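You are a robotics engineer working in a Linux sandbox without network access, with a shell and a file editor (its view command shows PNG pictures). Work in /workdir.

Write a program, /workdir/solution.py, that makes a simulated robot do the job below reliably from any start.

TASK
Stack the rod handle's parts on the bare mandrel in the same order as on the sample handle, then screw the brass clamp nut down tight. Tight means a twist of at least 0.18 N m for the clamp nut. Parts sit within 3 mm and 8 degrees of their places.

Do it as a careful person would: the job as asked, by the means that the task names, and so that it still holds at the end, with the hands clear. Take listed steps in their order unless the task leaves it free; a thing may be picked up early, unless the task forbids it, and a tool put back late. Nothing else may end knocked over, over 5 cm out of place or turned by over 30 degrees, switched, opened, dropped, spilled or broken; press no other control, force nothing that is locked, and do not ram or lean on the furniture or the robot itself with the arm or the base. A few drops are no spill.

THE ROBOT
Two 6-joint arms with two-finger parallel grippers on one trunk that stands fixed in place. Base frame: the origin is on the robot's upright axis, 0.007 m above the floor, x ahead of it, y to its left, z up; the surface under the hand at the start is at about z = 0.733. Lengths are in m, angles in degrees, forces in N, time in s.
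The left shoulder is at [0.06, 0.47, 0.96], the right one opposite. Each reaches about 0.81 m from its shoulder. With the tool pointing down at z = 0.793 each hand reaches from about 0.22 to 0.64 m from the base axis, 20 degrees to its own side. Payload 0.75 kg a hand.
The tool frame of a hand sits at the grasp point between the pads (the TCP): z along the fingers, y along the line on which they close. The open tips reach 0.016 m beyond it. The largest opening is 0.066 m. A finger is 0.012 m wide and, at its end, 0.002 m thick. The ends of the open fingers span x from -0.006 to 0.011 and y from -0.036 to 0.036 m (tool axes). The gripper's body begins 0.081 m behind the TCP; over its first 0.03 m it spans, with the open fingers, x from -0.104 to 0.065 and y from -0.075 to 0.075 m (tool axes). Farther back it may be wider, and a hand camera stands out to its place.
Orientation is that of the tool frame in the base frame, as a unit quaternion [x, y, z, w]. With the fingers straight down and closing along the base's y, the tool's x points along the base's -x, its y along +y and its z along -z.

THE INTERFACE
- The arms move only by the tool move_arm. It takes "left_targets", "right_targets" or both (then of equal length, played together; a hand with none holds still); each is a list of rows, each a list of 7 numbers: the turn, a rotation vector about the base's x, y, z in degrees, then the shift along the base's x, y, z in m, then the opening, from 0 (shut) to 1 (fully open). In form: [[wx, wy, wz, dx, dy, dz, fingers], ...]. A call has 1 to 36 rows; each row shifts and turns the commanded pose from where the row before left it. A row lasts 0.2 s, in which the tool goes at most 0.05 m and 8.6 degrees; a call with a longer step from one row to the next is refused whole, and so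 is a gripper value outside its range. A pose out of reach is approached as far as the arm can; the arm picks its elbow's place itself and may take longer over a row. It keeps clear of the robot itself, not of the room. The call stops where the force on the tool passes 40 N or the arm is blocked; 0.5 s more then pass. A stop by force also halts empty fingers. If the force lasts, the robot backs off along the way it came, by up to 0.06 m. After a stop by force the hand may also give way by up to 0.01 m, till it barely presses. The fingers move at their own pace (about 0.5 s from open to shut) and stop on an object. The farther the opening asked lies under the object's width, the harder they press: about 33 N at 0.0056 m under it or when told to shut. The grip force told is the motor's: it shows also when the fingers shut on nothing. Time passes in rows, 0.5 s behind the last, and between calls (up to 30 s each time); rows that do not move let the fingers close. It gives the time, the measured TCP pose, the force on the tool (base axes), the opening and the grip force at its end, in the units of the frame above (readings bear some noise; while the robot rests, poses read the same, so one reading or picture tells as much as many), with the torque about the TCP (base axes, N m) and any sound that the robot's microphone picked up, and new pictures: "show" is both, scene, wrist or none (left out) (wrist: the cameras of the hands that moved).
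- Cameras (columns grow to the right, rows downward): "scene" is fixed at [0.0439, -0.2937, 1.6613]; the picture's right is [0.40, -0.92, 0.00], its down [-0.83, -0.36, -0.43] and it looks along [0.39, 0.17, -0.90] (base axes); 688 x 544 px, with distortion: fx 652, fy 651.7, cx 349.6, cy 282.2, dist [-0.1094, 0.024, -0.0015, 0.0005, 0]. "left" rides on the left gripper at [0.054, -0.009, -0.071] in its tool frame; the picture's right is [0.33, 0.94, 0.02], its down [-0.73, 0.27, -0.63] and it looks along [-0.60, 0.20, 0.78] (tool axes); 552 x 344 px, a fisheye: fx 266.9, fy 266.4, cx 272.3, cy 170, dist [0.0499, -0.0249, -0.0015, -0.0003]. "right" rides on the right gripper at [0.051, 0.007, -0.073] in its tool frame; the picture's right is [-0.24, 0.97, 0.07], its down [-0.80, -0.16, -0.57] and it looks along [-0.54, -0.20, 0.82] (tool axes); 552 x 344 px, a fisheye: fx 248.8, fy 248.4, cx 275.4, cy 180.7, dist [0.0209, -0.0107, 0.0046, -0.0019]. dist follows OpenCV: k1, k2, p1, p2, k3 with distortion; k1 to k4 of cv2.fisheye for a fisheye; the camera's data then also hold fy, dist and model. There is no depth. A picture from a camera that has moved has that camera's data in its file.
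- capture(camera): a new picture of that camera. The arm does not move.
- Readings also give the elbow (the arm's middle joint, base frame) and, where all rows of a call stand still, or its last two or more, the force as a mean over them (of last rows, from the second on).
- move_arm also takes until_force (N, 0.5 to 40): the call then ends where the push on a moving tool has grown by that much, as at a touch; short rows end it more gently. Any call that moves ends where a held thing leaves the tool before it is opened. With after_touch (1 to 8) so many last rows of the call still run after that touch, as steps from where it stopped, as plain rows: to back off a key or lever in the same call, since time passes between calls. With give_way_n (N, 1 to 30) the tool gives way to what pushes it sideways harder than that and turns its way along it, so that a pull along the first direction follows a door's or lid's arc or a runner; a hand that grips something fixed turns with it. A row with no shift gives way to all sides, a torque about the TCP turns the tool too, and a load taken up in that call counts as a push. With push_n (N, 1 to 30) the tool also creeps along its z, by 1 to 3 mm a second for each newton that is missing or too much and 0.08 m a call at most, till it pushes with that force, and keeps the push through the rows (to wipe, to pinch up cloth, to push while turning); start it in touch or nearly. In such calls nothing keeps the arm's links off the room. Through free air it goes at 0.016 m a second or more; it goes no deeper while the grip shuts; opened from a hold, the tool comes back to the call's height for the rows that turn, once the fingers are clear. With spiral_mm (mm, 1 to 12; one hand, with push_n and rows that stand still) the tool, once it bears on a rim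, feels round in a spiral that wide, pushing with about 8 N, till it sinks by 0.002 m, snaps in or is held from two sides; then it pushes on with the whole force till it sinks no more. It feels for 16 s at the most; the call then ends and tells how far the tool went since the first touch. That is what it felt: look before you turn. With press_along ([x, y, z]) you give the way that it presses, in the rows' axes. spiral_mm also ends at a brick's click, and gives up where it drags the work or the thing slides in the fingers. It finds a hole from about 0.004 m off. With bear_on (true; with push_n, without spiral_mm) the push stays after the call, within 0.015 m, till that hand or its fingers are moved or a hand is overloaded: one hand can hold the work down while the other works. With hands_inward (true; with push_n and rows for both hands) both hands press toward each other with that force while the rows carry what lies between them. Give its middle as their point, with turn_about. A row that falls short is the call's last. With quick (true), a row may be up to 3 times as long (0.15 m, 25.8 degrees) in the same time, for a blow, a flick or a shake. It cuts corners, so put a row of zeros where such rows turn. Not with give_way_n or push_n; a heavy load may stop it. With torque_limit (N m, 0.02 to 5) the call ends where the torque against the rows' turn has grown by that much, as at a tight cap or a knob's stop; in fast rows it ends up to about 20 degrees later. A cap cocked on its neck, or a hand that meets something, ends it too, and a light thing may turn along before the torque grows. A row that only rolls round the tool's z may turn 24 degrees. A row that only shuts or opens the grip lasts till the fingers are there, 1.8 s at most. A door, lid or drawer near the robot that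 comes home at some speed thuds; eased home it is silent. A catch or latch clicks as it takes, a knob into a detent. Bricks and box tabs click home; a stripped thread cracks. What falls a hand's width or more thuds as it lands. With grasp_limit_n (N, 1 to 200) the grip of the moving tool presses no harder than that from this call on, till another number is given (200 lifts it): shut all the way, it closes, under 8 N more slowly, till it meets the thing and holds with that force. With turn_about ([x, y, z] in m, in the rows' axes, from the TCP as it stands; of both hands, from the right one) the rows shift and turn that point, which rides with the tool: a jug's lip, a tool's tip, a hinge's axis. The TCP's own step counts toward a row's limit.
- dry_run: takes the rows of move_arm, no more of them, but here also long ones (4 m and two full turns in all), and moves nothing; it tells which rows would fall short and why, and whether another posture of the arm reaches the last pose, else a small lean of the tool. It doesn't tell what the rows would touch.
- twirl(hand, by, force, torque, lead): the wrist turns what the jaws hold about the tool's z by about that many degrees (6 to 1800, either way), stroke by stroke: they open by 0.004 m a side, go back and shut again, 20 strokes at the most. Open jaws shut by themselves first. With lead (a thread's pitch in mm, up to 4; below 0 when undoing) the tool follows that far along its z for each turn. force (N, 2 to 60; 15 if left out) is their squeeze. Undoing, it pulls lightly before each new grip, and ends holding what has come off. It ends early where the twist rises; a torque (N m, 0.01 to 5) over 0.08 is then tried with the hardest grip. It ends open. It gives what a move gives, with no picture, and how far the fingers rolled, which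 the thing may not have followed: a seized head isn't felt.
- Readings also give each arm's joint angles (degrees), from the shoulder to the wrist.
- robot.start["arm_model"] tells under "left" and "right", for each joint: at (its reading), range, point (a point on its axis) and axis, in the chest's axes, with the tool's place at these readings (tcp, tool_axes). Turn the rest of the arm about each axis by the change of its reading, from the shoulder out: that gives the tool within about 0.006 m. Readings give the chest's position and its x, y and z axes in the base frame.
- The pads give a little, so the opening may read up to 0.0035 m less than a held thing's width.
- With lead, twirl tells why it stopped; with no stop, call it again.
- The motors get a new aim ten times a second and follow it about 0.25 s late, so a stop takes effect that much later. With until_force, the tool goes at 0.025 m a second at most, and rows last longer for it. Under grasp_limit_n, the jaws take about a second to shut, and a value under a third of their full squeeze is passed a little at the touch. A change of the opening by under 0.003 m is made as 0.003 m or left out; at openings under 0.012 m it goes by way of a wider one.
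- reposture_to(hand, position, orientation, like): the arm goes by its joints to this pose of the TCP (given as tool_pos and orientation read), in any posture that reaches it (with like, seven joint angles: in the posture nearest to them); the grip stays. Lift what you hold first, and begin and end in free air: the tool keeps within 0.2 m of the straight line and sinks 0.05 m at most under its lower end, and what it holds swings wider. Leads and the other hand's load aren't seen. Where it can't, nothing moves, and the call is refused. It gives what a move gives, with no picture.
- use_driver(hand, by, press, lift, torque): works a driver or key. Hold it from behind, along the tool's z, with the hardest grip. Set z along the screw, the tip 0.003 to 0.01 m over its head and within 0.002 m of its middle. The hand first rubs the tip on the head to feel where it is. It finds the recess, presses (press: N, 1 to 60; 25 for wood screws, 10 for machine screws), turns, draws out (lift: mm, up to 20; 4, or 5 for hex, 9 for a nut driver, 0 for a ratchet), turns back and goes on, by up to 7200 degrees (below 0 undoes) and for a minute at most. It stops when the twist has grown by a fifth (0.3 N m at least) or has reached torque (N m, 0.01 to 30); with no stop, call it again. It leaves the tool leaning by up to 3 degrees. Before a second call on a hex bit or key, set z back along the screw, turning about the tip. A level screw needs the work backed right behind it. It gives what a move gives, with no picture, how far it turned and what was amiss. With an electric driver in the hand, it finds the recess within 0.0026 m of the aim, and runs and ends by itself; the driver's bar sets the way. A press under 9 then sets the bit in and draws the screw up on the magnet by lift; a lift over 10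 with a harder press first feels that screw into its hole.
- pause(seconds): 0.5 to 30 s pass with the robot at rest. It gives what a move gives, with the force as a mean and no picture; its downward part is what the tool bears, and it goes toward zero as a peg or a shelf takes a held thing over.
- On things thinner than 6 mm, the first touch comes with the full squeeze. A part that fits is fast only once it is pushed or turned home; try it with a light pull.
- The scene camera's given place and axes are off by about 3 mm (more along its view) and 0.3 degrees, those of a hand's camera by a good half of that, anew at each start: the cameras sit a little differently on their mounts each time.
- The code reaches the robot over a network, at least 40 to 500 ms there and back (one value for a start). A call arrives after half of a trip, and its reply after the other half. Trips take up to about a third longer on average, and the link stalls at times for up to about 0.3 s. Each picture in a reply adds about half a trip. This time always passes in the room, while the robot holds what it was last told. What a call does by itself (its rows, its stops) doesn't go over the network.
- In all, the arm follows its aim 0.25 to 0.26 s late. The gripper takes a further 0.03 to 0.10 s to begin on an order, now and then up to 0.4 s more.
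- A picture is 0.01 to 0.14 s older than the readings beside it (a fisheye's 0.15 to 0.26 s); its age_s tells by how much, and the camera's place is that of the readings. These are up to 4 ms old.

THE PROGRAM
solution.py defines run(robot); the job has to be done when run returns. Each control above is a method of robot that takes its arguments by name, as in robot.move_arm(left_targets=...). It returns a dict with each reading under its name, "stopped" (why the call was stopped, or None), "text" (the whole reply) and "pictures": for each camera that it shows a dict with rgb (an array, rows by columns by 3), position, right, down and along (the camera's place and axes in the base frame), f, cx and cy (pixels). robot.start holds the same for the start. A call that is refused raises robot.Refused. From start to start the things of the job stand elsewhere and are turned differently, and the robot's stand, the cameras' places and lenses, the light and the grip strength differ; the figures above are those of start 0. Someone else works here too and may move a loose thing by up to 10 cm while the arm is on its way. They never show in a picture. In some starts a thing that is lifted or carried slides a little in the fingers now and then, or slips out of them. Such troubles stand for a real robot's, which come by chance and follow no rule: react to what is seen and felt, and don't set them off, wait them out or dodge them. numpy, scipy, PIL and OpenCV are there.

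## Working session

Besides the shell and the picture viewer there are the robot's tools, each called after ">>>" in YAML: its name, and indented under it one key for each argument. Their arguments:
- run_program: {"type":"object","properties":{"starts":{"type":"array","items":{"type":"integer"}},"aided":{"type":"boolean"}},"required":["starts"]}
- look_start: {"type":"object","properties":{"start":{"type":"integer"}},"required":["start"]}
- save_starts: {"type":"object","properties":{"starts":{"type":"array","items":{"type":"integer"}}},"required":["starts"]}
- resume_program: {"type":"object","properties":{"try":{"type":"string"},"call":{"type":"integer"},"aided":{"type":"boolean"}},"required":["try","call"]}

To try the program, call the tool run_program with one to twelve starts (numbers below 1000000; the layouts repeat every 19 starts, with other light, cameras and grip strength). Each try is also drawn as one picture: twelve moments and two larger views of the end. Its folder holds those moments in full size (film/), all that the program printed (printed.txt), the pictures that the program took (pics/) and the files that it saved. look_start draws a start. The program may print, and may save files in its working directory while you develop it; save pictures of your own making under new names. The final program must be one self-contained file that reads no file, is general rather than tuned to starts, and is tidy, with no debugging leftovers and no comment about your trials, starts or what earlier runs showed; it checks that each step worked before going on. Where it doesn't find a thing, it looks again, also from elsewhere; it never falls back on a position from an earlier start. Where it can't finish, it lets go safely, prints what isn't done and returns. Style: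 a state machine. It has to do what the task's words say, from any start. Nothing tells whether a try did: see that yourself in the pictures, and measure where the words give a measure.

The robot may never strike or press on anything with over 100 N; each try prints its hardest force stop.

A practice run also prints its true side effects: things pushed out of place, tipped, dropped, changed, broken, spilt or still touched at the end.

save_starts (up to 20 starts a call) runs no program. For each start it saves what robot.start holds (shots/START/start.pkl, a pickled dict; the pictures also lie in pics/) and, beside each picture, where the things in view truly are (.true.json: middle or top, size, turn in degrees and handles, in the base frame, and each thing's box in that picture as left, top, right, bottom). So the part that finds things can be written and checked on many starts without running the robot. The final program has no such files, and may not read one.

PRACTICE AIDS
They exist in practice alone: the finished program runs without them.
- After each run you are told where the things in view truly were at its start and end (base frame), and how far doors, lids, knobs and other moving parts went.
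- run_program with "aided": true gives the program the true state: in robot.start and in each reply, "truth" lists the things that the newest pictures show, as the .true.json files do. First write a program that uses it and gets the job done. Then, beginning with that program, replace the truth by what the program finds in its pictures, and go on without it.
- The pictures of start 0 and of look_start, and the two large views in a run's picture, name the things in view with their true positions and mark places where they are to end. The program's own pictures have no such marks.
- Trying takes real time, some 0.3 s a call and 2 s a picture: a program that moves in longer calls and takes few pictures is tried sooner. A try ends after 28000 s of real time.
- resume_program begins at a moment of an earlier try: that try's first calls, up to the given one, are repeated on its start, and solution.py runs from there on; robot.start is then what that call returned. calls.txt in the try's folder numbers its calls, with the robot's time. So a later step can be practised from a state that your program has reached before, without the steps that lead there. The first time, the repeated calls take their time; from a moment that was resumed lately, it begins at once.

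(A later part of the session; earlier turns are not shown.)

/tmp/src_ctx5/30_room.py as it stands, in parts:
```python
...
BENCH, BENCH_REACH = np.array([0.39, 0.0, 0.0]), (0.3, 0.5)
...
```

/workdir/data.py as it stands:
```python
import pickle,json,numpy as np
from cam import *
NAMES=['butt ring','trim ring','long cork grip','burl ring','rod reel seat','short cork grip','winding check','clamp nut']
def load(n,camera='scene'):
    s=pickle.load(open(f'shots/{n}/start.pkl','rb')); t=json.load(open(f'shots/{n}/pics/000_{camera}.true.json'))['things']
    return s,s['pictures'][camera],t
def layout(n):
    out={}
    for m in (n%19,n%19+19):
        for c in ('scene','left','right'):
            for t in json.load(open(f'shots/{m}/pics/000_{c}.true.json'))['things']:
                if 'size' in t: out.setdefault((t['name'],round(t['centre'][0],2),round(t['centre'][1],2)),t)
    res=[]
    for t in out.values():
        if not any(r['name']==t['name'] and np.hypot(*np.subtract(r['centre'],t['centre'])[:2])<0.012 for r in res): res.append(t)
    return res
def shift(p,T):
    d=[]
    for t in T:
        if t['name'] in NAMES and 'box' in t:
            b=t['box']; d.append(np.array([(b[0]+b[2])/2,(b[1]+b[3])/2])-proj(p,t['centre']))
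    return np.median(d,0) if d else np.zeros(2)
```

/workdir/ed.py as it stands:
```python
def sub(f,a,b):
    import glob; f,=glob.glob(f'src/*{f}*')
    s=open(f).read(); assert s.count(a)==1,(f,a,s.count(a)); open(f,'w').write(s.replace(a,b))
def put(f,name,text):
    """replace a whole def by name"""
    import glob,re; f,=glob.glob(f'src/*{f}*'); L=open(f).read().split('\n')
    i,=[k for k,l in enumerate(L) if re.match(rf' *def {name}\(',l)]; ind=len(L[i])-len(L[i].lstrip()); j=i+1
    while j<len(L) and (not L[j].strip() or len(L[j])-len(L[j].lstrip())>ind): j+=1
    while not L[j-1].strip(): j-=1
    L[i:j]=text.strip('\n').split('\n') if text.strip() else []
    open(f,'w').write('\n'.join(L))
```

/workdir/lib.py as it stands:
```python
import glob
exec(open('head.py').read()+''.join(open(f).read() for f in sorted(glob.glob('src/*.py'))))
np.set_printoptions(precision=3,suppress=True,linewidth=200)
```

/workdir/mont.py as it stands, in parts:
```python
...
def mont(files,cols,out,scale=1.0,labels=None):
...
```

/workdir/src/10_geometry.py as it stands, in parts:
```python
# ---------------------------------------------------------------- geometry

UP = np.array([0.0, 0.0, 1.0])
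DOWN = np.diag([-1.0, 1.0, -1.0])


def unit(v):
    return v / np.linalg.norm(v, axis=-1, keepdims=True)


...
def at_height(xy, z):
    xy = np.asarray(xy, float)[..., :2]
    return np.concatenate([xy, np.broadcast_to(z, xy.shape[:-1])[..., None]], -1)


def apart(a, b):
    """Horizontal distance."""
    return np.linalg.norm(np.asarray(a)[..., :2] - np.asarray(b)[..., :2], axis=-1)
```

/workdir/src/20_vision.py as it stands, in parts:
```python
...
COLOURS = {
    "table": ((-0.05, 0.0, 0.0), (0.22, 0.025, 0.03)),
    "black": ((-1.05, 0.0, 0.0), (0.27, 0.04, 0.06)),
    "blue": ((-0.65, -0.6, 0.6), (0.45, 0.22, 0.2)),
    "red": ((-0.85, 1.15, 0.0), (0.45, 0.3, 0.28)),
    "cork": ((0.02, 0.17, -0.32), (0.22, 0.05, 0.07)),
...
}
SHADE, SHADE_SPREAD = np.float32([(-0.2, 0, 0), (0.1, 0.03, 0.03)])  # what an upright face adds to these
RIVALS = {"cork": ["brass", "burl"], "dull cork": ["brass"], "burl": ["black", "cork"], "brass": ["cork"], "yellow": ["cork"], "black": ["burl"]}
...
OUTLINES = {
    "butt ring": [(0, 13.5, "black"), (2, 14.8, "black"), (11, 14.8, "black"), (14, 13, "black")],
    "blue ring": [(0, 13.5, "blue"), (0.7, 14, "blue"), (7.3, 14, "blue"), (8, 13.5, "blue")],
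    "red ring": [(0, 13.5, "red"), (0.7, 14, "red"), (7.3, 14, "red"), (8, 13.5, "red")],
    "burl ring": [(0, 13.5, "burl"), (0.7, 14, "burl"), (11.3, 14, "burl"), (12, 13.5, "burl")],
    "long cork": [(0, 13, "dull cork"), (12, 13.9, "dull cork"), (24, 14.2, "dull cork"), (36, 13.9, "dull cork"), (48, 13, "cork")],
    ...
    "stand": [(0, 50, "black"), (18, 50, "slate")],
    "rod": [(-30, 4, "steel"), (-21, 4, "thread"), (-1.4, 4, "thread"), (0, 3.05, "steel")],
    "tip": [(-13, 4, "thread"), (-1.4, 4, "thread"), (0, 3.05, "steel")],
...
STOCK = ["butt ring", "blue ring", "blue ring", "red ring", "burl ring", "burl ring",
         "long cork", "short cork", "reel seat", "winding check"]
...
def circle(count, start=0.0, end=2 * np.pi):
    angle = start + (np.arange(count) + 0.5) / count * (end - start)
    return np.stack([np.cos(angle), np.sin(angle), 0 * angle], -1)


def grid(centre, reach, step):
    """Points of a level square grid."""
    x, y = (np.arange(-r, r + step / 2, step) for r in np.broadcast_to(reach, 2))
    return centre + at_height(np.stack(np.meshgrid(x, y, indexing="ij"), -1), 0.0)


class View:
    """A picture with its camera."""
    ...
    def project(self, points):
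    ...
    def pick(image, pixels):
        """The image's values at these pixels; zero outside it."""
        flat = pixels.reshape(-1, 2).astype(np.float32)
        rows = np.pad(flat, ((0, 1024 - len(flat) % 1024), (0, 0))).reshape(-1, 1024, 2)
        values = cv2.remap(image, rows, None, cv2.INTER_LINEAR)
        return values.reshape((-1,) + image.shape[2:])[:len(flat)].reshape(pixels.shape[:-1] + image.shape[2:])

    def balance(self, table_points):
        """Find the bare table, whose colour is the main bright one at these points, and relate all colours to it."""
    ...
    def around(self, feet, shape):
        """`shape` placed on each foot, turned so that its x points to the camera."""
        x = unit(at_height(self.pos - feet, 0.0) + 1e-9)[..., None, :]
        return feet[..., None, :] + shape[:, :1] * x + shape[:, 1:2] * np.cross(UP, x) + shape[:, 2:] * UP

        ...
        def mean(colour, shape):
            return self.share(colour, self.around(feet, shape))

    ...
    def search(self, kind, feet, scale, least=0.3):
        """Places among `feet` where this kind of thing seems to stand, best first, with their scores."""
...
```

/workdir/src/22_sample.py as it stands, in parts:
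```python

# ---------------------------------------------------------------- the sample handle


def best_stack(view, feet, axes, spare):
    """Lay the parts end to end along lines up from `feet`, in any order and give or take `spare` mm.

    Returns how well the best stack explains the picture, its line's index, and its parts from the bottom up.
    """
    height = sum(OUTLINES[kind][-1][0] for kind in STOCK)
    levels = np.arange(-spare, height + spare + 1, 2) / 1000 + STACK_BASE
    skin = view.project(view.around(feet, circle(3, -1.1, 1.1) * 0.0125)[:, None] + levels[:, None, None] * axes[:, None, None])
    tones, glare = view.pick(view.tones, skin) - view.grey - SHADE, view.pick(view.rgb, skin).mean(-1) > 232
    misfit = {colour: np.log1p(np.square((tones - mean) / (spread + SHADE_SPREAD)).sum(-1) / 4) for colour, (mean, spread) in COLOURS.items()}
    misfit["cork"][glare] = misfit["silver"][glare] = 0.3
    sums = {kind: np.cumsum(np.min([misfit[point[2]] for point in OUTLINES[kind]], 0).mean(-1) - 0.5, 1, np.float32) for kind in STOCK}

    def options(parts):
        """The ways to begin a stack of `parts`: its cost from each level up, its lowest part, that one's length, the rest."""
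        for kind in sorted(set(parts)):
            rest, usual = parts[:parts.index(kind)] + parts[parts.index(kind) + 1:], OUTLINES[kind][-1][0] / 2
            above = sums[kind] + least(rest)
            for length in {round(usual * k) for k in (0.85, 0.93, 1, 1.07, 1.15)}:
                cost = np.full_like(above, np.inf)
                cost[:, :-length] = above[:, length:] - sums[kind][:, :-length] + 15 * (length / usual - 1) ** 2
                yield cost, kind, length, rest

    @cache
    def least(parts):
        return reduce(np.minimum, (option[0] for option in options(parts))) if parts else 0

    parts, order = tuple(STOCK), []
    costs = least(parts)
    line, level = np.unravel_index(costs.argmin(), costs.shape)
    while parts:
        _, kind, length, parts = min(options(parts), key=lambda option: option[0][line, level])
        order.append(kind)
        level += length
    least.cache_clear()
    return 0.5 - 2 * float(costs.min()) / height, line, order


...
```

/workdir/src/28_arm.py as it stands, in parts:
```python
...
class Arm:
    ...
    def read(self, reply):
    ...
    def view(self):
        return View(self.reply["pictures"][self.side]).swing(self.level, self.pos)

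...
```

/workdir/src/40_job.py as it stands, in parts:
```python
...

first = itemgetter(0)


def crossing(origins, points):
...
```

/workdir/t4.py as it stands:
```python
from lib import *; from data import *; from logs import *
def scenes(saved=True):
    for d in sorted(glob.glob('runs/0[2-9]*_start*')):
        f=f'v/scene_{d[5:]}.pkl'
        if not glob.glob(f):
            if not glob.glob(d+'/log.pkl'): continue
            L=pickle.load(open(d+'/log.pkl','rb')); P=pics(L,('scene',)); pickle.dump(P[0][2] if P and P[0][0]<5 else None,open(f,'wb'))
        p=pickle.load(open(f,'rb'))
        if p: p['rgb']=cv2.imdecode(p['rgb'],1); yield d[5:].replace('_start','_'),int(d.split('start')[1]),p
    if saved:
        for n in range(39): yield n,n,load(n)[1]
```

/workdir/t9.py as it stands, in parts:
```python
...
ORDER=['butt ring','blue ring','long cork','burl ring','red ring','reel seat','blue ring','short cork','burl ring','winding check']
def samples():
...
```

View /workdir/v/s.png

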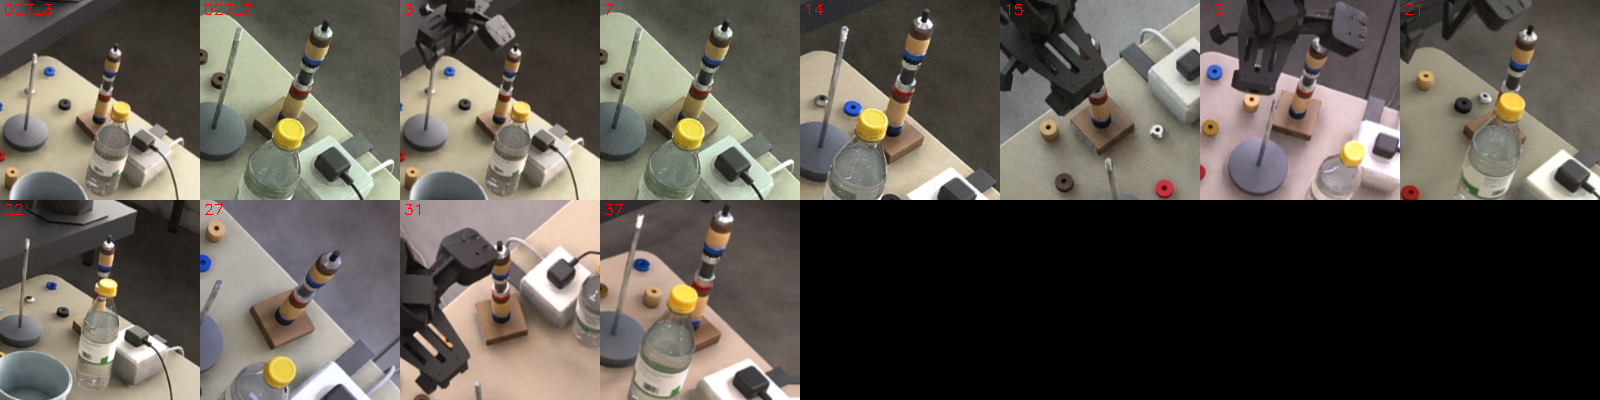

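```bash
cd /workdir && export OMP_NUM_THREADS=1 && cat > t11.py <<'E'
from t4 import *; import t9,sys,lib
print([t['size'] for t in layout(0) if t['name']=='sample rod handle'])
V=[]
for name,n,p in scenes():
    if str(name)[:3] in('020','021'): continue
    m=[t for t in layout(n) if t['name']=='sample rod handle'] or [{'centre':[0.454,0.231],'foot_top_z':[0.741]}]
    m=m[0]; z=m['foot_top_z'][0]; foot=at_height(m['centre'],z)
    v=View(p); v.balance(grid(BENCH+z*UP,(0.15,0.25),0.01)); V.append((name,v,foot,grid(BENCH+z*UP,BENCH_REACH,0.004)))
for r in (38,43):
  OUTLINES['sample']=[(0,r,'wood'),(21,r,'wood')]; T=[]
  for name,v,foot,g in V:
    F=v.search('sample',g,0.955,0.05)
    a=max([(s,apart(f,foot)*1000) for s,f in F if apart(f,foot)<0.04],default=(0,0)); b=max([s for s,f in F if apart(f,foot)>0.04],default=0); T.append((*a,b))
    if a[0]<0.35 or b>0.2 or a[1]>9: print(name,f"{a[0]:.2f}/{b:.2f} e{a[1]:.0f}",end=' | ')
  print('\n',r,np.percentile(T,[10,50,90,100],axis=0).T)
E
python t11.py
```

```text
[[0.067, 0.067, 0.228]]
027_0 0.59/0.29 e10 | 027_1 0.58/0.25 e3 | 027_10 0.27/0.19 e9 | 027_2 0.59/0.21 e5 | 027_3 0.28/0.20 e6 | 027_5 0.49/0.21 e14 | 027_6 0.46/0.23 e12 | 027_7 0.38/0.22 e22 | 027_8 0.56/0.33 e5 | 027_9 0.45/0.24 e9 | 0 0.57/0.28 e8 | 1 0.57/0.24 e2 | 3 0.28/0.20 e4 | 6 0.45/0.23 e12 | 7 0.39/0.24 e24 | 8 0.60/0.21 e6 | 9 0.47/0.24 e9 | 10 0.30/0.19 e9 | 11 0.51/0.36 e9 | 12 0.42/0.21 e10 | 13 0.62/0.25 e5 | 14 0.43/0.31 e18 | 15 0.49/0.28 e13 | 16 0.50/0.23 e2 | 18 0.48/0.17 e18 | 19 0.54/0.23 e2 | 20 0.58/0.20 e5 | 21 0.24/0.27 e30 | 22 0.00/0.19 e0 | 23 0.63/0.17 e9 | 24 0.66/0.28 e7 | 25 0.52/0.24 e10 | 26 0.55/0.25 e9 | 27 0.44/0.22 e10 | 28 0.47/0.25 e6 | 29 0.39/0.19 e23 | 30 0.41/0.34 e28 | 31 0.44/0.24 e15 | 32 0.54/0.19 e11 | 33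 0.40/0.22 e13 | 34 0.61/0.27 e8 | 35 0.72/0.29 e8 | 36 0.59/0.27 e5 | 37 0.36/0.35 e16 | 38 0.52/0.23 e4 | 
 38 [[ 0.298  0.49   0.604  0.718]
 [ 3.215  9.17  19.067 29.518]
 [ 0.191  0.23   0.291  0.356]]
027_0 0.69/0.24 e6 | 027_1 0.71/0.22 e4 | 027_10 0.29/0.17 e8 | 027_3 0.25/0.17 e4 | 027_6 0.62/0.21 e9 | 027_7 0.39/0.21 e19 | 027_8 0.69/0.30 e4 | 0 0.69/0.24 e6 | 1 0.70/0.22 e4 | 2 0.70/0.21 e9 | 3 0.24/0.18 e5 | 6 0.62/0.20 e10 | 7 0.41/0.21 e19 | 10 0.29/0.17 e8 | 11 0.57/0.35 e6 | 12 0.67/0.26 e2 | 13 0.71/0.23 e3 | 14 0.37/0.32 e17 | 15 0.59/0.20 e6 | 18 0.66/0.15 e12 | 19 0.65/0.22 e3 | 21 0.26/0.23 e5 | 22 0.07/0.17 e30 | 24 0.77/0.19 e11 | 25 0.60/0.21 e11 | 26 0.73/0.27 e10 | 27 0.63/0.23 e8 | 29 0.44/0.18 e14 | 30 0.57/0.30 e4 | 31 0.51/0.24 e4 | 33 0.54/0.26 e5 | 34 0.67/0.23 e10 | 35 0.75/0.26 e7 | 36 0.64/0.24 e5 | 37 0.33/0.30 e5 | 38 0.65/0.21 e4 | 
 43 [[ 0.294  0.636  0.733  0.79 ]
 [ 3.431  5.87  12.035 30.067]
 [ 0.17   0.208  0.274  0.346]]
```

```bash
cd /workdir && export OMP_NUM_THREADS=1 && cat > e.py <<'E'
from ed import *
sub('vision','''    "rod": [(-30''','''    "sample": [(0, 43, "wood"), (21, 43, "wood")],
    "rod": [(-30''')
open('src/22_sample.py','w').write('''

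# ---------------------------------------------------------------- the sample handle


def read_handle(view, foot, scale):
    """Lay the parts end to end, in any order, along lines that rise from the wooden block at `foot`.

    Returns how well the best stack explains the picture, and its parts from the bottom up.
    """
    height = sum(OUTLINES[kind][-1][0] for kind in STOCK)
    aside = np.cross(UP, unit(at_height(foot - view.pos, 0.0)))
    shift, lean = grid(np.zeros(3), (0.0105, 0.028), 0.0035).reshape(-1, 3, 1)[:, :2].swapaxes(0, 1)
    middles = np.arange(-4, height + 60, 2)[:, None, None] / 1000 * (scale * UP + 4 * lean * aside)[:, None, None]
    skin = view.project(view.around(foot + shift * aside, circle(3, -1.1, 1.1) * 0.0125)[:, None] + middles)
    tones = view.pick(view.tones, skin) - view.grey
    tones = np.concatenate([tones - np.float32([shade, 0, 0]) for shade in SHADES])
    glare = np.concatenate([view.pick(view.rgb, skin).mean(-1) > 0.94 * view.rgb.mean(-1).max()] * len(SHADES))
    misfit = {colour: np.log1p(np.square((tones - mean) / (spread + SHADE_SPREAD)).sum(-1) / 4) for colour, (mean, spread) in COLOURS.items()}
    misfit["cork"][glare] = misfit["silver"][glare] = 0.3
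    sums = {kind: np.cumsum(np.min([misfit[point[2]] for point in OUTLINES[kind]], 0).mean(-1) - 0.5, 1, np.float32)
            for kind in STOCK + ["sample"]}

    def options(parts):
        """The ways to begin a stack of `parts`: its cost from each level up, its lowest part, that one's length, the rest."""
        for kind in ["sample"] if "sample" in parts else sorted(set(parts)):
            rest, usual = parts[:parts.index(kind)] + parts[parts.index(kind) + 1:], OUTLINES[kind][-1][0] / 2
            above = sums[kind] + least(rest)
            for length in {round(usual * k) for k in (0.85, 0.93, 1, 1.07, 1.15)}:
                cost = np.full_like(above, np.inf)
                cost[:, :-length] = above[:, length:] - sums[kind][:, :-length] + 15 * (length / usual - 1) ** 2
                yield cost, kind, length, rest

    @cache
    def least(parts):
        return reduce(np.minimum, (option[0] for option in options(parts))) if parts else 0

    parts, order = (*STOCK, "sample"), []
    costs = least(parts)
    line, level = np.unravel_index(costs.argmin(), costs.shape)
    while parts:
        _, kind, length, parts = min(options(parts), key=lambda option: option[0][line, level])
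        order.append(kind)
        level += length
    least.cache_clear()
    return 0.5 - 2 * float(costs.min()) / height, order[1:]
''')
sub('vision','''SHADE, SHADE_SPREAD = np.float32([(-0.2, 0, 0), (0.1, 0.03, 0.03)])  # what an upright face adds to these''','''SHADES, SHADE_SPREAD = (-0.5, -0.15, 0.2), np.float32([0.05, 0.015, 0.015])  # what an upright face may add to these''')
E
python e.py; cat > t12.py <<'E'
from t9 import *; from multiprocessing import Pool
S=[s for s in samples() if not s[0].startswith('020')]
def one(i):
    name,v,foot,s=S[i]; t=time.time()
    F=v.search('sample',grid(foot,0.05,0.004),s,0.2)
    if not F: return f'{name[9:]} none'
    m,o=read_handle(v,F[0][1],s); return f"{name[9:]} {F[0][0]:.2f} {m:.2f} {'ok' if o==ORDER else ' '.join(k[:3] for k in o)}"
t=time.time(); print(*Pool(2).map(one,range(len(S))),sep=' | '); print(time.time()-t)
E
python t12.py
```

```text
1 0.60 0.52 ok | 2 0.54 0.54 but blu win lon bur red ree blu sho bur | 4 0.54 0.61 but blu lon bur red win ree blu sho bur | 0 0.63 0.52 ok | 0 0.59 0.52 ok | 0 0.49 0.48 ok | 0 0.63 0.48 ok | 1 0.66 0.53 ok | 1 0.66 0.52 ok | 1 0.65 0.57 ok | 1 0.72 0.51 ok | 10 none | 10 none | 10 none | 10 none | 2 0.47 0.56 ok | 2 0.57 0.26 sho bur bur lon but ree red blu blu win | 2 0.51 0.16 lon bur bur red ree but win sho blu blu | 2 0.59 0.25 sho bur bur lon but ree red blu blu win | 3 0.53 0.53 ok | 3 0.53 0.52 ok | 3 0.52 0.54 ok | 3 0.55 0.48 ok | 5 0.61 0.65 ok | 5 0.61 0.63 ok | 5 0.62 0.63 ok | 5 0.61 0.63 ok | 6 0.65 0.46 ok | 6 0.46 0.40 bur but blu win lon bur red ree blu sho | 6 0.57 0.44 ok | 6 0.63 0.42 bur but blu win lon bur red ree blu sho | 7 0.67 0.48 ok | 7 0.66 0.50 ok | 7 0.63 0.50 ok | 7 0.67 0.48 ok | 8 0.57 0.54 ok | 8 0.55 0.46 bur but blu win lon bur red ree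 blu sho | 8 0.60 0.47 ok | 8 0.56 0.48 but blu win lon bur red ree blu sho bur | 9 0.63 0.52 ok | 9 0.64 0.52 ok | 9 0.61 0.48 ok | 9 0.56 0.53 ok
9.675691366195679
```

```bash
cd /workdir && export OMP_NUM_THREADS=1 && cat > t13.py <<'E'
from t9 import *; from mont import mont
S=[s for s in samples() if not s[0].startswith('020')]; ims=[]
for i in (1,16,28,36):
    name,v,foot,s=S[i]; ims.append(v.rgb[:280,170:370,::-1].astype(np.uint8))
    f=v.search('sample',grid(foot,0.05,0.004),s,0.2)[0][1]
    print(name,v.grey,np.percentile(v.rgb,[99,100],axis=(0,1)).ravel(),'table',np.median(v.rgb[v.bare>0],0))
    for z in (0.05,0.07):
        px=v.project(v.around(f[None],circle(3,-1.1,1.1)*0.0125+z*UP))[0]; print('  ',v.pick(v.rgb,px).round().ravel(),(v.pick(v.tones,px)-v.grey).round(2).ravel())
        for q in px: cv2.circle(ims[-1],(int(q[0])-170,int(q[1])),1,(255,0,255),-1)
mont(ims,4,'v/s.png',2)
E
python t13.py
```

```text
021_start2 [-0.     0.022  0.114] [255. 255. 255. 255. 255. 255.] table [230. 226. 197.]
   [255. 255. 255. 253. 254. 224. 151. 116.  73.] [ 0.13 -0.03  0.01  0.11 -0.04 -0.1  -0.59  0.2  -0.37]
   [255. 255. 255. 254. 254. 240. 215. 199. 164.] [ 0.16 -0.04  0.01  0.15 -0.04 -0.05 -0.11  0.04 -0.18]
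027_start2 [-0.     0.027  0.099] [230. 234. 236. 246. 243. 244.] table [197. 194. 170.]
   [217. 225. 225. 143. 137. 132.  70.  51.  42.] [ 0.11 -0.06  0.   -0.35  0.01 -0.02 -1.1   0.2  -0.12]
   [217. 223. 228. 213. 193. 144. 107.  81.  58.] [ 0.12 -0.06  0.03 -0.04  0.06 -0.25 -0.76  0.21 -0.28]
027_start6 [-0.     0.089  0.016] [255. 255. 255. 255. 255. 255.] table [255. 254. 247.]
   [251. 232. 191.  56.  54.  92.  52.  40.  35.] [-0.08 -0.03 -0.09 -1.1  -0.07  0.43 -1.45  0.12 -0.01]
   [255. 255. 219. 237. 183. 127. 130.  96.  71.] [-0.01 -0.09 -0.07 -0.31  0.16 -0.26 -0.87  0.18 -0.21]
027_start8 [-0.    -0.021  0.058] [251. 235. 250. 255. 249. 255.] table [204. 178. 188.]
   [239. 220. 238. 251. 202. 187. 192. 140. 125.] [ 0.09 -0.03 -0.03  0.06  0.09 -0.18 -0.2   0.19 -0.21]
   [248. 229. 246. 250. 221. 214. 222. 164. 145.] [ 0.16 -0.02 -0.04  0.17  0.01 -0.14 -0.03  0.17 -0.22]
```

View /workdir/v/s.png

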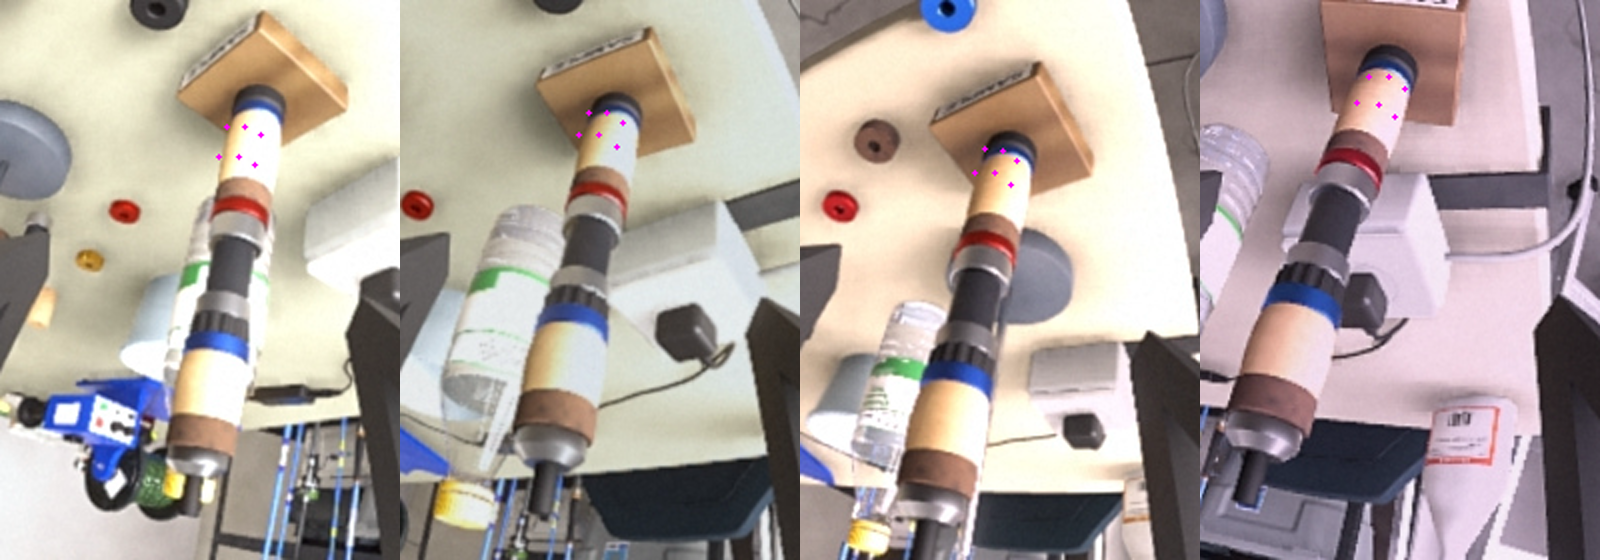

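```bash
cd /workdir && export OMP_NUM_THREADS=1 && cat > e.py <<'E'
from ed import *
sub('sample','''view.pick(view.rgb, skin).mean(-1) > 0.94 * view.rgb.mean(-1).max()''','''view.pick(view.rgb, skin)[..., 0] > 0.9 * np.percentile(view.rgb[..., 0], 99)''')
sub('sample','''    misfit["cork"][glare] = misfit["silver"][glare] = 0.3
''','''    misfit["cork"][glare], misfit["silver"][glare] = 0.25, 0.8
''')
E
python e.py; python t12.py
```

```text
1 0.60 0.62 ok | 2 0.54 0.57 but blu lon bur red win ree blu sho bur | 4 0.54 0.64 but blu lon bur red win ree blu sho bur | 0 0.63 0.54 ok | 0 0.59 0.55 ok | 0 0.49 0.54 ok | 0 0.63 0.53 ok | 1 0.66 0.63 ok | 1 0.66 0.61 ok | 1 0.65 0.66 ok | 1 0.72 0.61 ok | 10 none | 10 none | 10 none | 10 none | 2 0.47 0.58 ok | 2 0.57 0.54 ok | 2 0.51 0.54 but blu lon bur red win ree blu sho bur | 2 0.59 0.54 ok | 3 0.53 0.60 ok | 3 0.53 0.59 ok | 3 0.52 0.59 ok | 3 0.55 0.59 ok | 5 0.61 0.65 ok | 5 0.61 0.63 ok | 5 0.62 0.63 ok | 5 0.61 0.63 ok | 6 0.65 0.56 ok | 6 0.46 0.51 bur but blu win lon bur red ree blu sho | 6 0.57 0.55 ok | 6 0.63 0.52 ok | 7 0.67 0.61 ok | 7 0.66 0.62 ok | 7 0.63 0.63 ok | 7 0.67 0.60 ok | 8 0.57 0.65 ok | 8 0.55 0.62 ok | 8 0.60 0.66 ok | 8 0.56 0.61 ok | 9 0.63 0.63 ok | 9 0.64 0.63 ok | 9 0.61 0.63 ok | 9 0.56 0.62 ok
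9.611088514328003
```

```bash
cd /workdir && export OMP_NUM_THREADS=1 && cat > e.py <<'E'
from ed import *
s=open('src/22_sample.py').read()
a=s.index('    sums = {kind'); b=s.index('    @cache')
s=s[:a]+'''    sums = {colour: np.cumsum(values.mean(-1) - 0.5, 1, np.float32) for colour, values in misfit.items()}

    @cache
    def alone(kind, length):
        """The cost of one part of this length, from each level up."""
        points, count = OUTLINES[kind], tones.shape[1] - length
        marks = [round(length * z / points[-1][0]) for z, _, _ in points]
        bands = [sums[point[2]][:, b:b + count] - sums[point[2]][:, a:a + count] for point, a, b in zip(points, marks, marks[1:])]
        return sum(bands) + 15 * (2 * length / points[-1][0] - 1) ** 2

    def options(parts):
        """The ways to begin a stack of `parts`: its cost from each level up, its lowest part, that one's length, the rest."""
        for kind in ["sample"] if "sample" in parts else sorted(set(parts)):
            rest = parts[:parts.index(kind)] + parts[parts.index(kind) + 1:]
            for length in {round(OUTLINES[kind][-1][0] * k / 2) for k in (0.85, 0.93, 1, 1.07, 1.15)}:
                cost = alone(kind, length) + least(rest)[:, length:]
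                yield np.pad(cost, ((0, 0), (0, length)), constant_values=np.inf), kind, length, rest

'''+s[b:]
s=s.replace('if parts else 0\n','if parts else 0 * sums["wood"]\n').replace('costs = least(parts)\n','costs = least(parts)[:, :12]\n')
open('src/22_sample.py','w').write(s)
sub('sample','''    misfit["cork"][glare], misfit''','''    misfit["dull cork"][glare], misfit''')
sub('sample','np.arange(-4, height + 60, 2)','np.arange(-12, height + 60, 2)')
E
python e.py; python t12.py
```

```text
1 0.60 0.57 ok | 2 0.54 0.54 ok | 4 0.54 0.57 ok | 0 0.63 0.50 ok | 0 0.59 0.49 ok | 0 0.49 0.48 ok | 0 0.63 0.47 ok | 1 0.66 0.58 bur but blu win lon bur red ree blu sho | 1 0.66 0.57 bur but blu win lon bur red ree blu sho | 1 0.65 0.60 bur but blu lon red ree blu sho bur win | 1 0.72 0.58 bur but blu win lon bur red ree blu sho | 10 none | 10 none | 10 none | 10 none | 2 0.47 0.51 ok | 2 0.57 0.50 ok | 2 0.51 0.50 ok | 2 0.59 0.49 ok | 3 0.53 0.57 ok | 3 0.53 0.54 ok | 3 0.52 0.55 ok | 3 0.55 0.53 but blu lon bur red win ree blu sho bur | 5 0.61 0.56 ok | 5 0.61 0.53 but blu lon bur red win ree blu sho bur | 5 0.62 0.54 ok | 5 0.61 0.54 ok | 6 0.65 0.51 ok | 6 0.46 0.48 bur but blu win lon bur red ree blu sho | 6 0.57 0.51 ok | 6 0.63 0.50 ok | 7 0.67 0.56 ok | 7 0.66 0.56 ok | 7 0.63 0.55 ok | 7 0.67 0.52 ok | 8 0.57 0.60 ok | 8 0.55 0.58 bur but blu lon bur red win ree blu sho | 8 0.60 0.61 ok | 8 0.56 0.57 bur but blu lon bur red win ree blu sho | 9 0.63 0.61 ok | 9 0.64 0.58 bur but blu lon bur red win ree blu sho | 9 0.61 0.59 bur but blu lon bur red win ree blu sho | 9 0.56 0.58 bur but blu lon bur red win ree blu sho
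10.762789249420166
```

```bash
cd /workdir && export OMP_NUM_THREADS=1 && cat > t13.py <<'E'
from t9 import *; from mont import mont; import lib
S=[s for s in samples() if not s[0].startswith('020')]; ims=[]
src=open('src/22_sample.py').read().replace("        order.append(kind)\n","        order.append(kind); LOG.append((kind[:3],level,length,alone(kind,length)[line,level]/length+0.5,skin[line%len(skin),level],line//len(skin),tones[line,level+1:level+length+1].mean((0,1))))\n")
for i in (7,23,40):
  for force in (0,1):
    LOG=[]; exec(src.replace('else sorted(set(parts))','else [ORDER[-len(parts)]]') if force else src)
    name,v,foot,s=S[i]; ims.append(cv2.resize(v.rgb[:290,160:350,::-1].astype(np.uint8),None,fx=1.5,fy=1.5))
    f=v.search('sample',grid(foot,0.05,0.004),s,0.2)[0][1]; m,o=read_handle(v,f,s)
    print(name,round(m,3),'shade',LOG[0][5],'l',LOG[0][1],*[f'{k}{n*2}:{c:.2f}' for k,l,n,c,*_ in LOG])
    if force: print('    ',*[str(l[6].round(2)) for l in LOG])
    for l in LOG:
        for q in l[4]: cv2.circle(ims[-1],(int((q[0]-160)*1.5),int(q[1]*1.5)),1,(255,0,255),-1)
mont(ims,6,'v/s.png')
E
python t13.py
```

```text
027_start1 0.583 shade 1 l 0 sam20:0.09 bur12:0.25 but12:0.70 blu8:0.85 win8:1.46 lon40:0.24 bur12:0.42 red10:0.57 ree56:0.41 blu10:0.78 sho26:0.27
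027_start1 0.581 shade 1 l 4 sam24:0.30 but14:0.80 blu8:0.92 lon48:0.30 bur10:0.43 red10:0.57 ree56:0.41 blu10:0.78 sho26:0.27 bur12:0.49 win10:0.33
     [-0.61  0.22 -0.2 ] [-1.28  0.02  0.06] [-0.88 -0.18  0.3 ] [-0.06  0.12 -0.21] [-0.69  0.24 -0.11] [-1.    0.83  0.03] [-0.66  0.01 -0.02] [-0.97 -0.33  0.43] [-0.22  0.14 -0.23] [-0.89  0.2  -0.09] [-0.46 -0.    0.02]
027_start5 0.557 shade 1 l 7 sam22:0.27 but12:1.02 blu10:0.97 lon48:0.29 bur10:0.64 red10:0.54 ree56:0.51 blu10:0.65 sho26:0.19 bur12:0.46 win10:0.23
027_start5 0.557 shade 1 l 7 sam22:0.27 but12:1.02 blu10:0.97 lon48:0.29 bur10:0.64 red10:0.54 ree56:0.51 blu10:0.65 sho26:0.19 bur12:0.46 win10:0.23
     [-0.4   0.2  -0.22] [-1.33  0.03  0.04] [-0.82 -0.21  0.35] [-0.12  0.18 -0.28] [-0.81  0.28 -0.15] [-0.86  0.9  -0.05] [-0.52  0.01 -0.01] [-0.87 -0.43  0.52] [-0.26  0.19 -0.29] [-0.89  0.19 -0.12] [-0.2  0.  -0. ]
027_start9 0.584 shade 1 l 0 sam18:0.21 bur12:0.28 but12:0.76 blu8:0.86 lon52:0.34 bur10:0.74 red10:0.61 win8:0.49 ree52:0.42 blu10:0.59 sho26:0.23
027_start9 0.582 shade 1 l 2 sam24:0.27 but14:0.79 blu8:0.86 lon52:0.34 bur10:0.74 red10:0.61 ree60:0.40 blu10:0.59 sho28:0.26 bur12:0.35 win10:0.49
     [-0.46  0.22 -0.2 ] [-1.07  0.03  0.06] [-0.71 -0.19  0.29] [ 0.05  0.06 -0.17] [-0.52  0.29 -0.07] [-0.73  0.88  0.15] [-0.58 -0.    0.02] [-0.74 -0.44  0.47] [-0.09  0.1  -0.21] [-0.72  0.23 -0.09] [-0.16  0.01  0.  ]
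```

View /workdir/v/s.png

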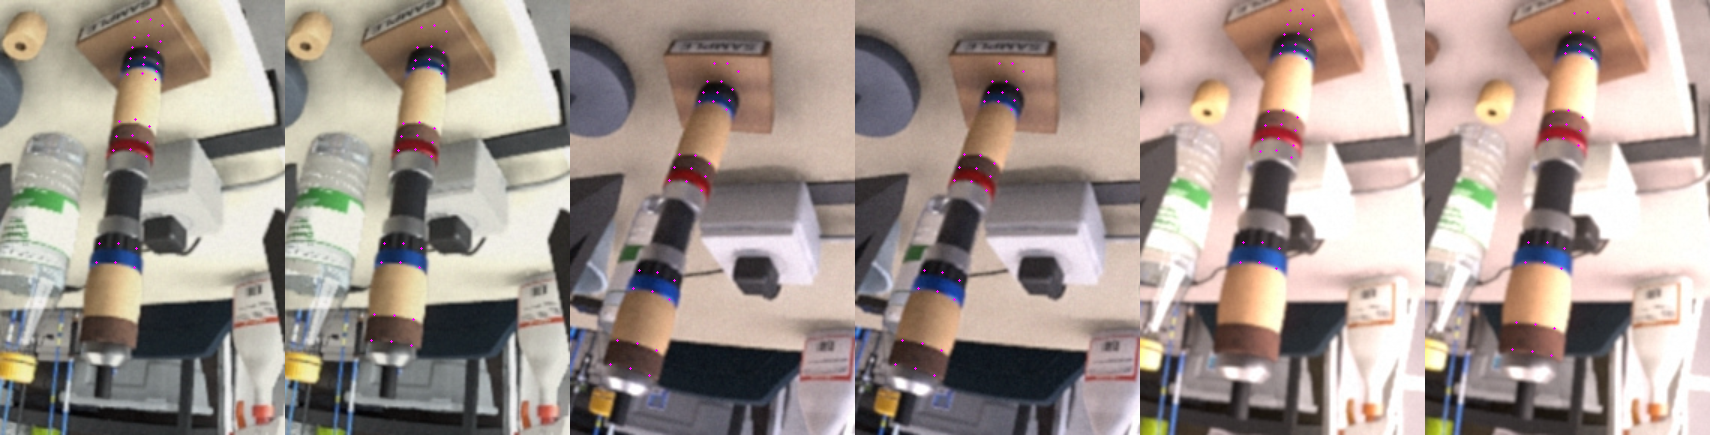

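```bash
cd /workdir && export OMP_NUM_THREADS=1 && cat > e.py <<'E'
from ed import *
sub('vision','''    "rod": [(-30''','''    "blank": [(0, 4, "black"), (12, 4, "black")],
    "rod": [(-30''')
open('src/22_sample.py','w').write('''

# ---------------------------------------------------------------- the sample handle


def read_handle(view, foot, scale):
    """Lay the parts end to end, in any order, between the wooden block at `foot` and the bare end of the rod blank.

    Returns how well the best stack explains the picture, and its parts from the bottom up.
    """
    steps = sum(OUTLINES[kind][-1][0] for kind in STOCK) // 2  # of 2 mm
    aside = np.cross(UP, unit(at_height(foot - view.pos, 0.0)))
    shift, lean = grid(np.zeros(3), (0.0105, 0.028), 0.0035).reshape(-1, 3, 1)[:, :2].swapaxes(0, 1)
    rises = np.arange(-6, steps + 36)[:, None, None] * 0.002 * (scale * UP + 4 * lean * aside)[:, None, None]
    skin, beyond = (view.project(view.around(foot + shift * aside, shape)[:, None] + rises)
                    for shape in (circle(3, -1.1, 1.1) * 0.0125, circle(2) * 0.019))
    tones = view.pick(view.tones, skin)
    blends_in = np.exp(-np.square((tones[:, :, 1:2] - view.pick(view.tones, beyond)) / (0.3, 0.08, 0.08)).sum(-1)).min(-1)
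    tones = tones - view.grey - np.float32([[[[[shade, 0, 0]]]] for shade in SHADES])
    misfit = {colour: np.log1p(np.square((tones - mean) / (spread + SHADE_SPREAD)).sum(-1) / 4) for colour, (mean, spread) in COLOURS.items()}
    glare = view.pick(view.rgb, skin)[..., 0] > 0.9 * np.percentile(view.rgb[..., 0], 99)
    misfit["dull cork"][:, glare], misfit["silver"][:, glare] = 0.25, 0.8

    @cache
    def summed(kind, colour):
        values = misfit[colour].min(-1) if kind == "blank" else misfit[colour].mean(-1) + 0.6 * blends_in * (kind in STOCK)
        return np.cumsum(np.concatenate(values) - 0.6, 1, np.float32)

    @cache
    def alone(kind, length):
        """The cost of one part of this length, for each line and from each level up."""
        points, count = OUTLINES[kind], rises.shape[1] - length
        marks = [round(length * z / points[-1][0]) for z, _, _ in points]
        bands = [summed(kind, colour)[:, b:b + count] - summed(kind, colour)[:, a:a + count] for (_, _, colour), a, b in zip(points, marks, marks[1:])]
        return sum(bands) + 15 * (2 * length / points[-1][0] - 1) ** 2

    def options(parts):
        """The ways to begin a stack of `parts`: its cost, its lowest part, that one's length, the rest."""
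        for kind in {"sample"} & set(parts) or set(parts) - {"blank"} or parts:
            rest = parts[:parts.index(kind)] + parts[parts.index(kind) + 1:]
            for length in {round(OUTLINES[kind][-1][0] * k / 2) for k in (0.85, 0.93, 1, 1.07, 1.15)}:
                cost = alone(kind, length) + least(rest)[:, length:]
                yield np.pad(cost, ((0, 0), (0, length)), constant_values=np.inf), kind, length, rest

    @cache
    def least(parts):
        return reduce(np.minimum, map(first, options(parts))) if parts else 0 * summed("sample", "wood")

    parts, order = ("sample", *STOCK, "blank"), []
    costs = least(parts)[:, :12]
    line, level = np.unravel_index(costs.argmin(), costs.shape)
    while parts:
        _, kind, length, parts = min(options(parts), key=lambda option: option[0][line, level])
        order.append(kind)
        level += length
    least.cache_clear()
    return 0.4 - float(costs.min()) / steps, order[1:-1]
''')
sub('job','''
first = itemgetter(0)
''','')
sub('geometry','''DOWN = np.diag([-1.0, 1.0, -1.0])
''','''DOWN = np.diag([-1.0, 1.0, -1.0])

first = itemgetter(0)
''')
E
python e.py; python t12.py
```

```text
1 0.60 0.61 ok | 2 0.54 0.55 ok | 4 0.54 0.61 ok | 0 0.63 0.53 ok | 0 0.59 0.51 ok | 0 0.49 0.50 ok | 0 0.63 0.49 ok | 1 0.66 0.61 ok | 1 0.66 0.60 ok | 1 0.65 0.63 ok | 1 0.72 0.58 ok | 10 none | 10 none | 10 none | 10 none | 2 0.47 0.50 ok | 2 0.57 0.49 ok | 2 0.51 0.52 ok | 2 0.59 0.50 ok | 3 0.53 0.59 ok | 3 0.53 0.57 ok | 3 0.52 0.58 ok | 3 0.55 0.56 ok | 5 0.61 0.57 ok | 5 0.61 0.55 ok | 5 0.62 0.55 ok | 5 0.61 0.55 ok | 6 0.65 0.54 ok | 6 0.46 0.47 ok | 6 0.57 0.53 ok | 6 0.63 0.52 ok | 7 0.67 0.59 ok | 7 0.66 0.58 ok | 7 0.63 0.59 ok | 7 0.67 0.56 ok | 8 0.57 0.62 ok | 8 0.55 0.57 ok | 8 0.60 0.63 ok | 8 0.56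 0.57 ok | 9 0.63 0.65 ok | 9 0.64 0.60 ok | 9 0.61 0.61 ok | 9 0.56 0.59 ok
10.843470811843872
```

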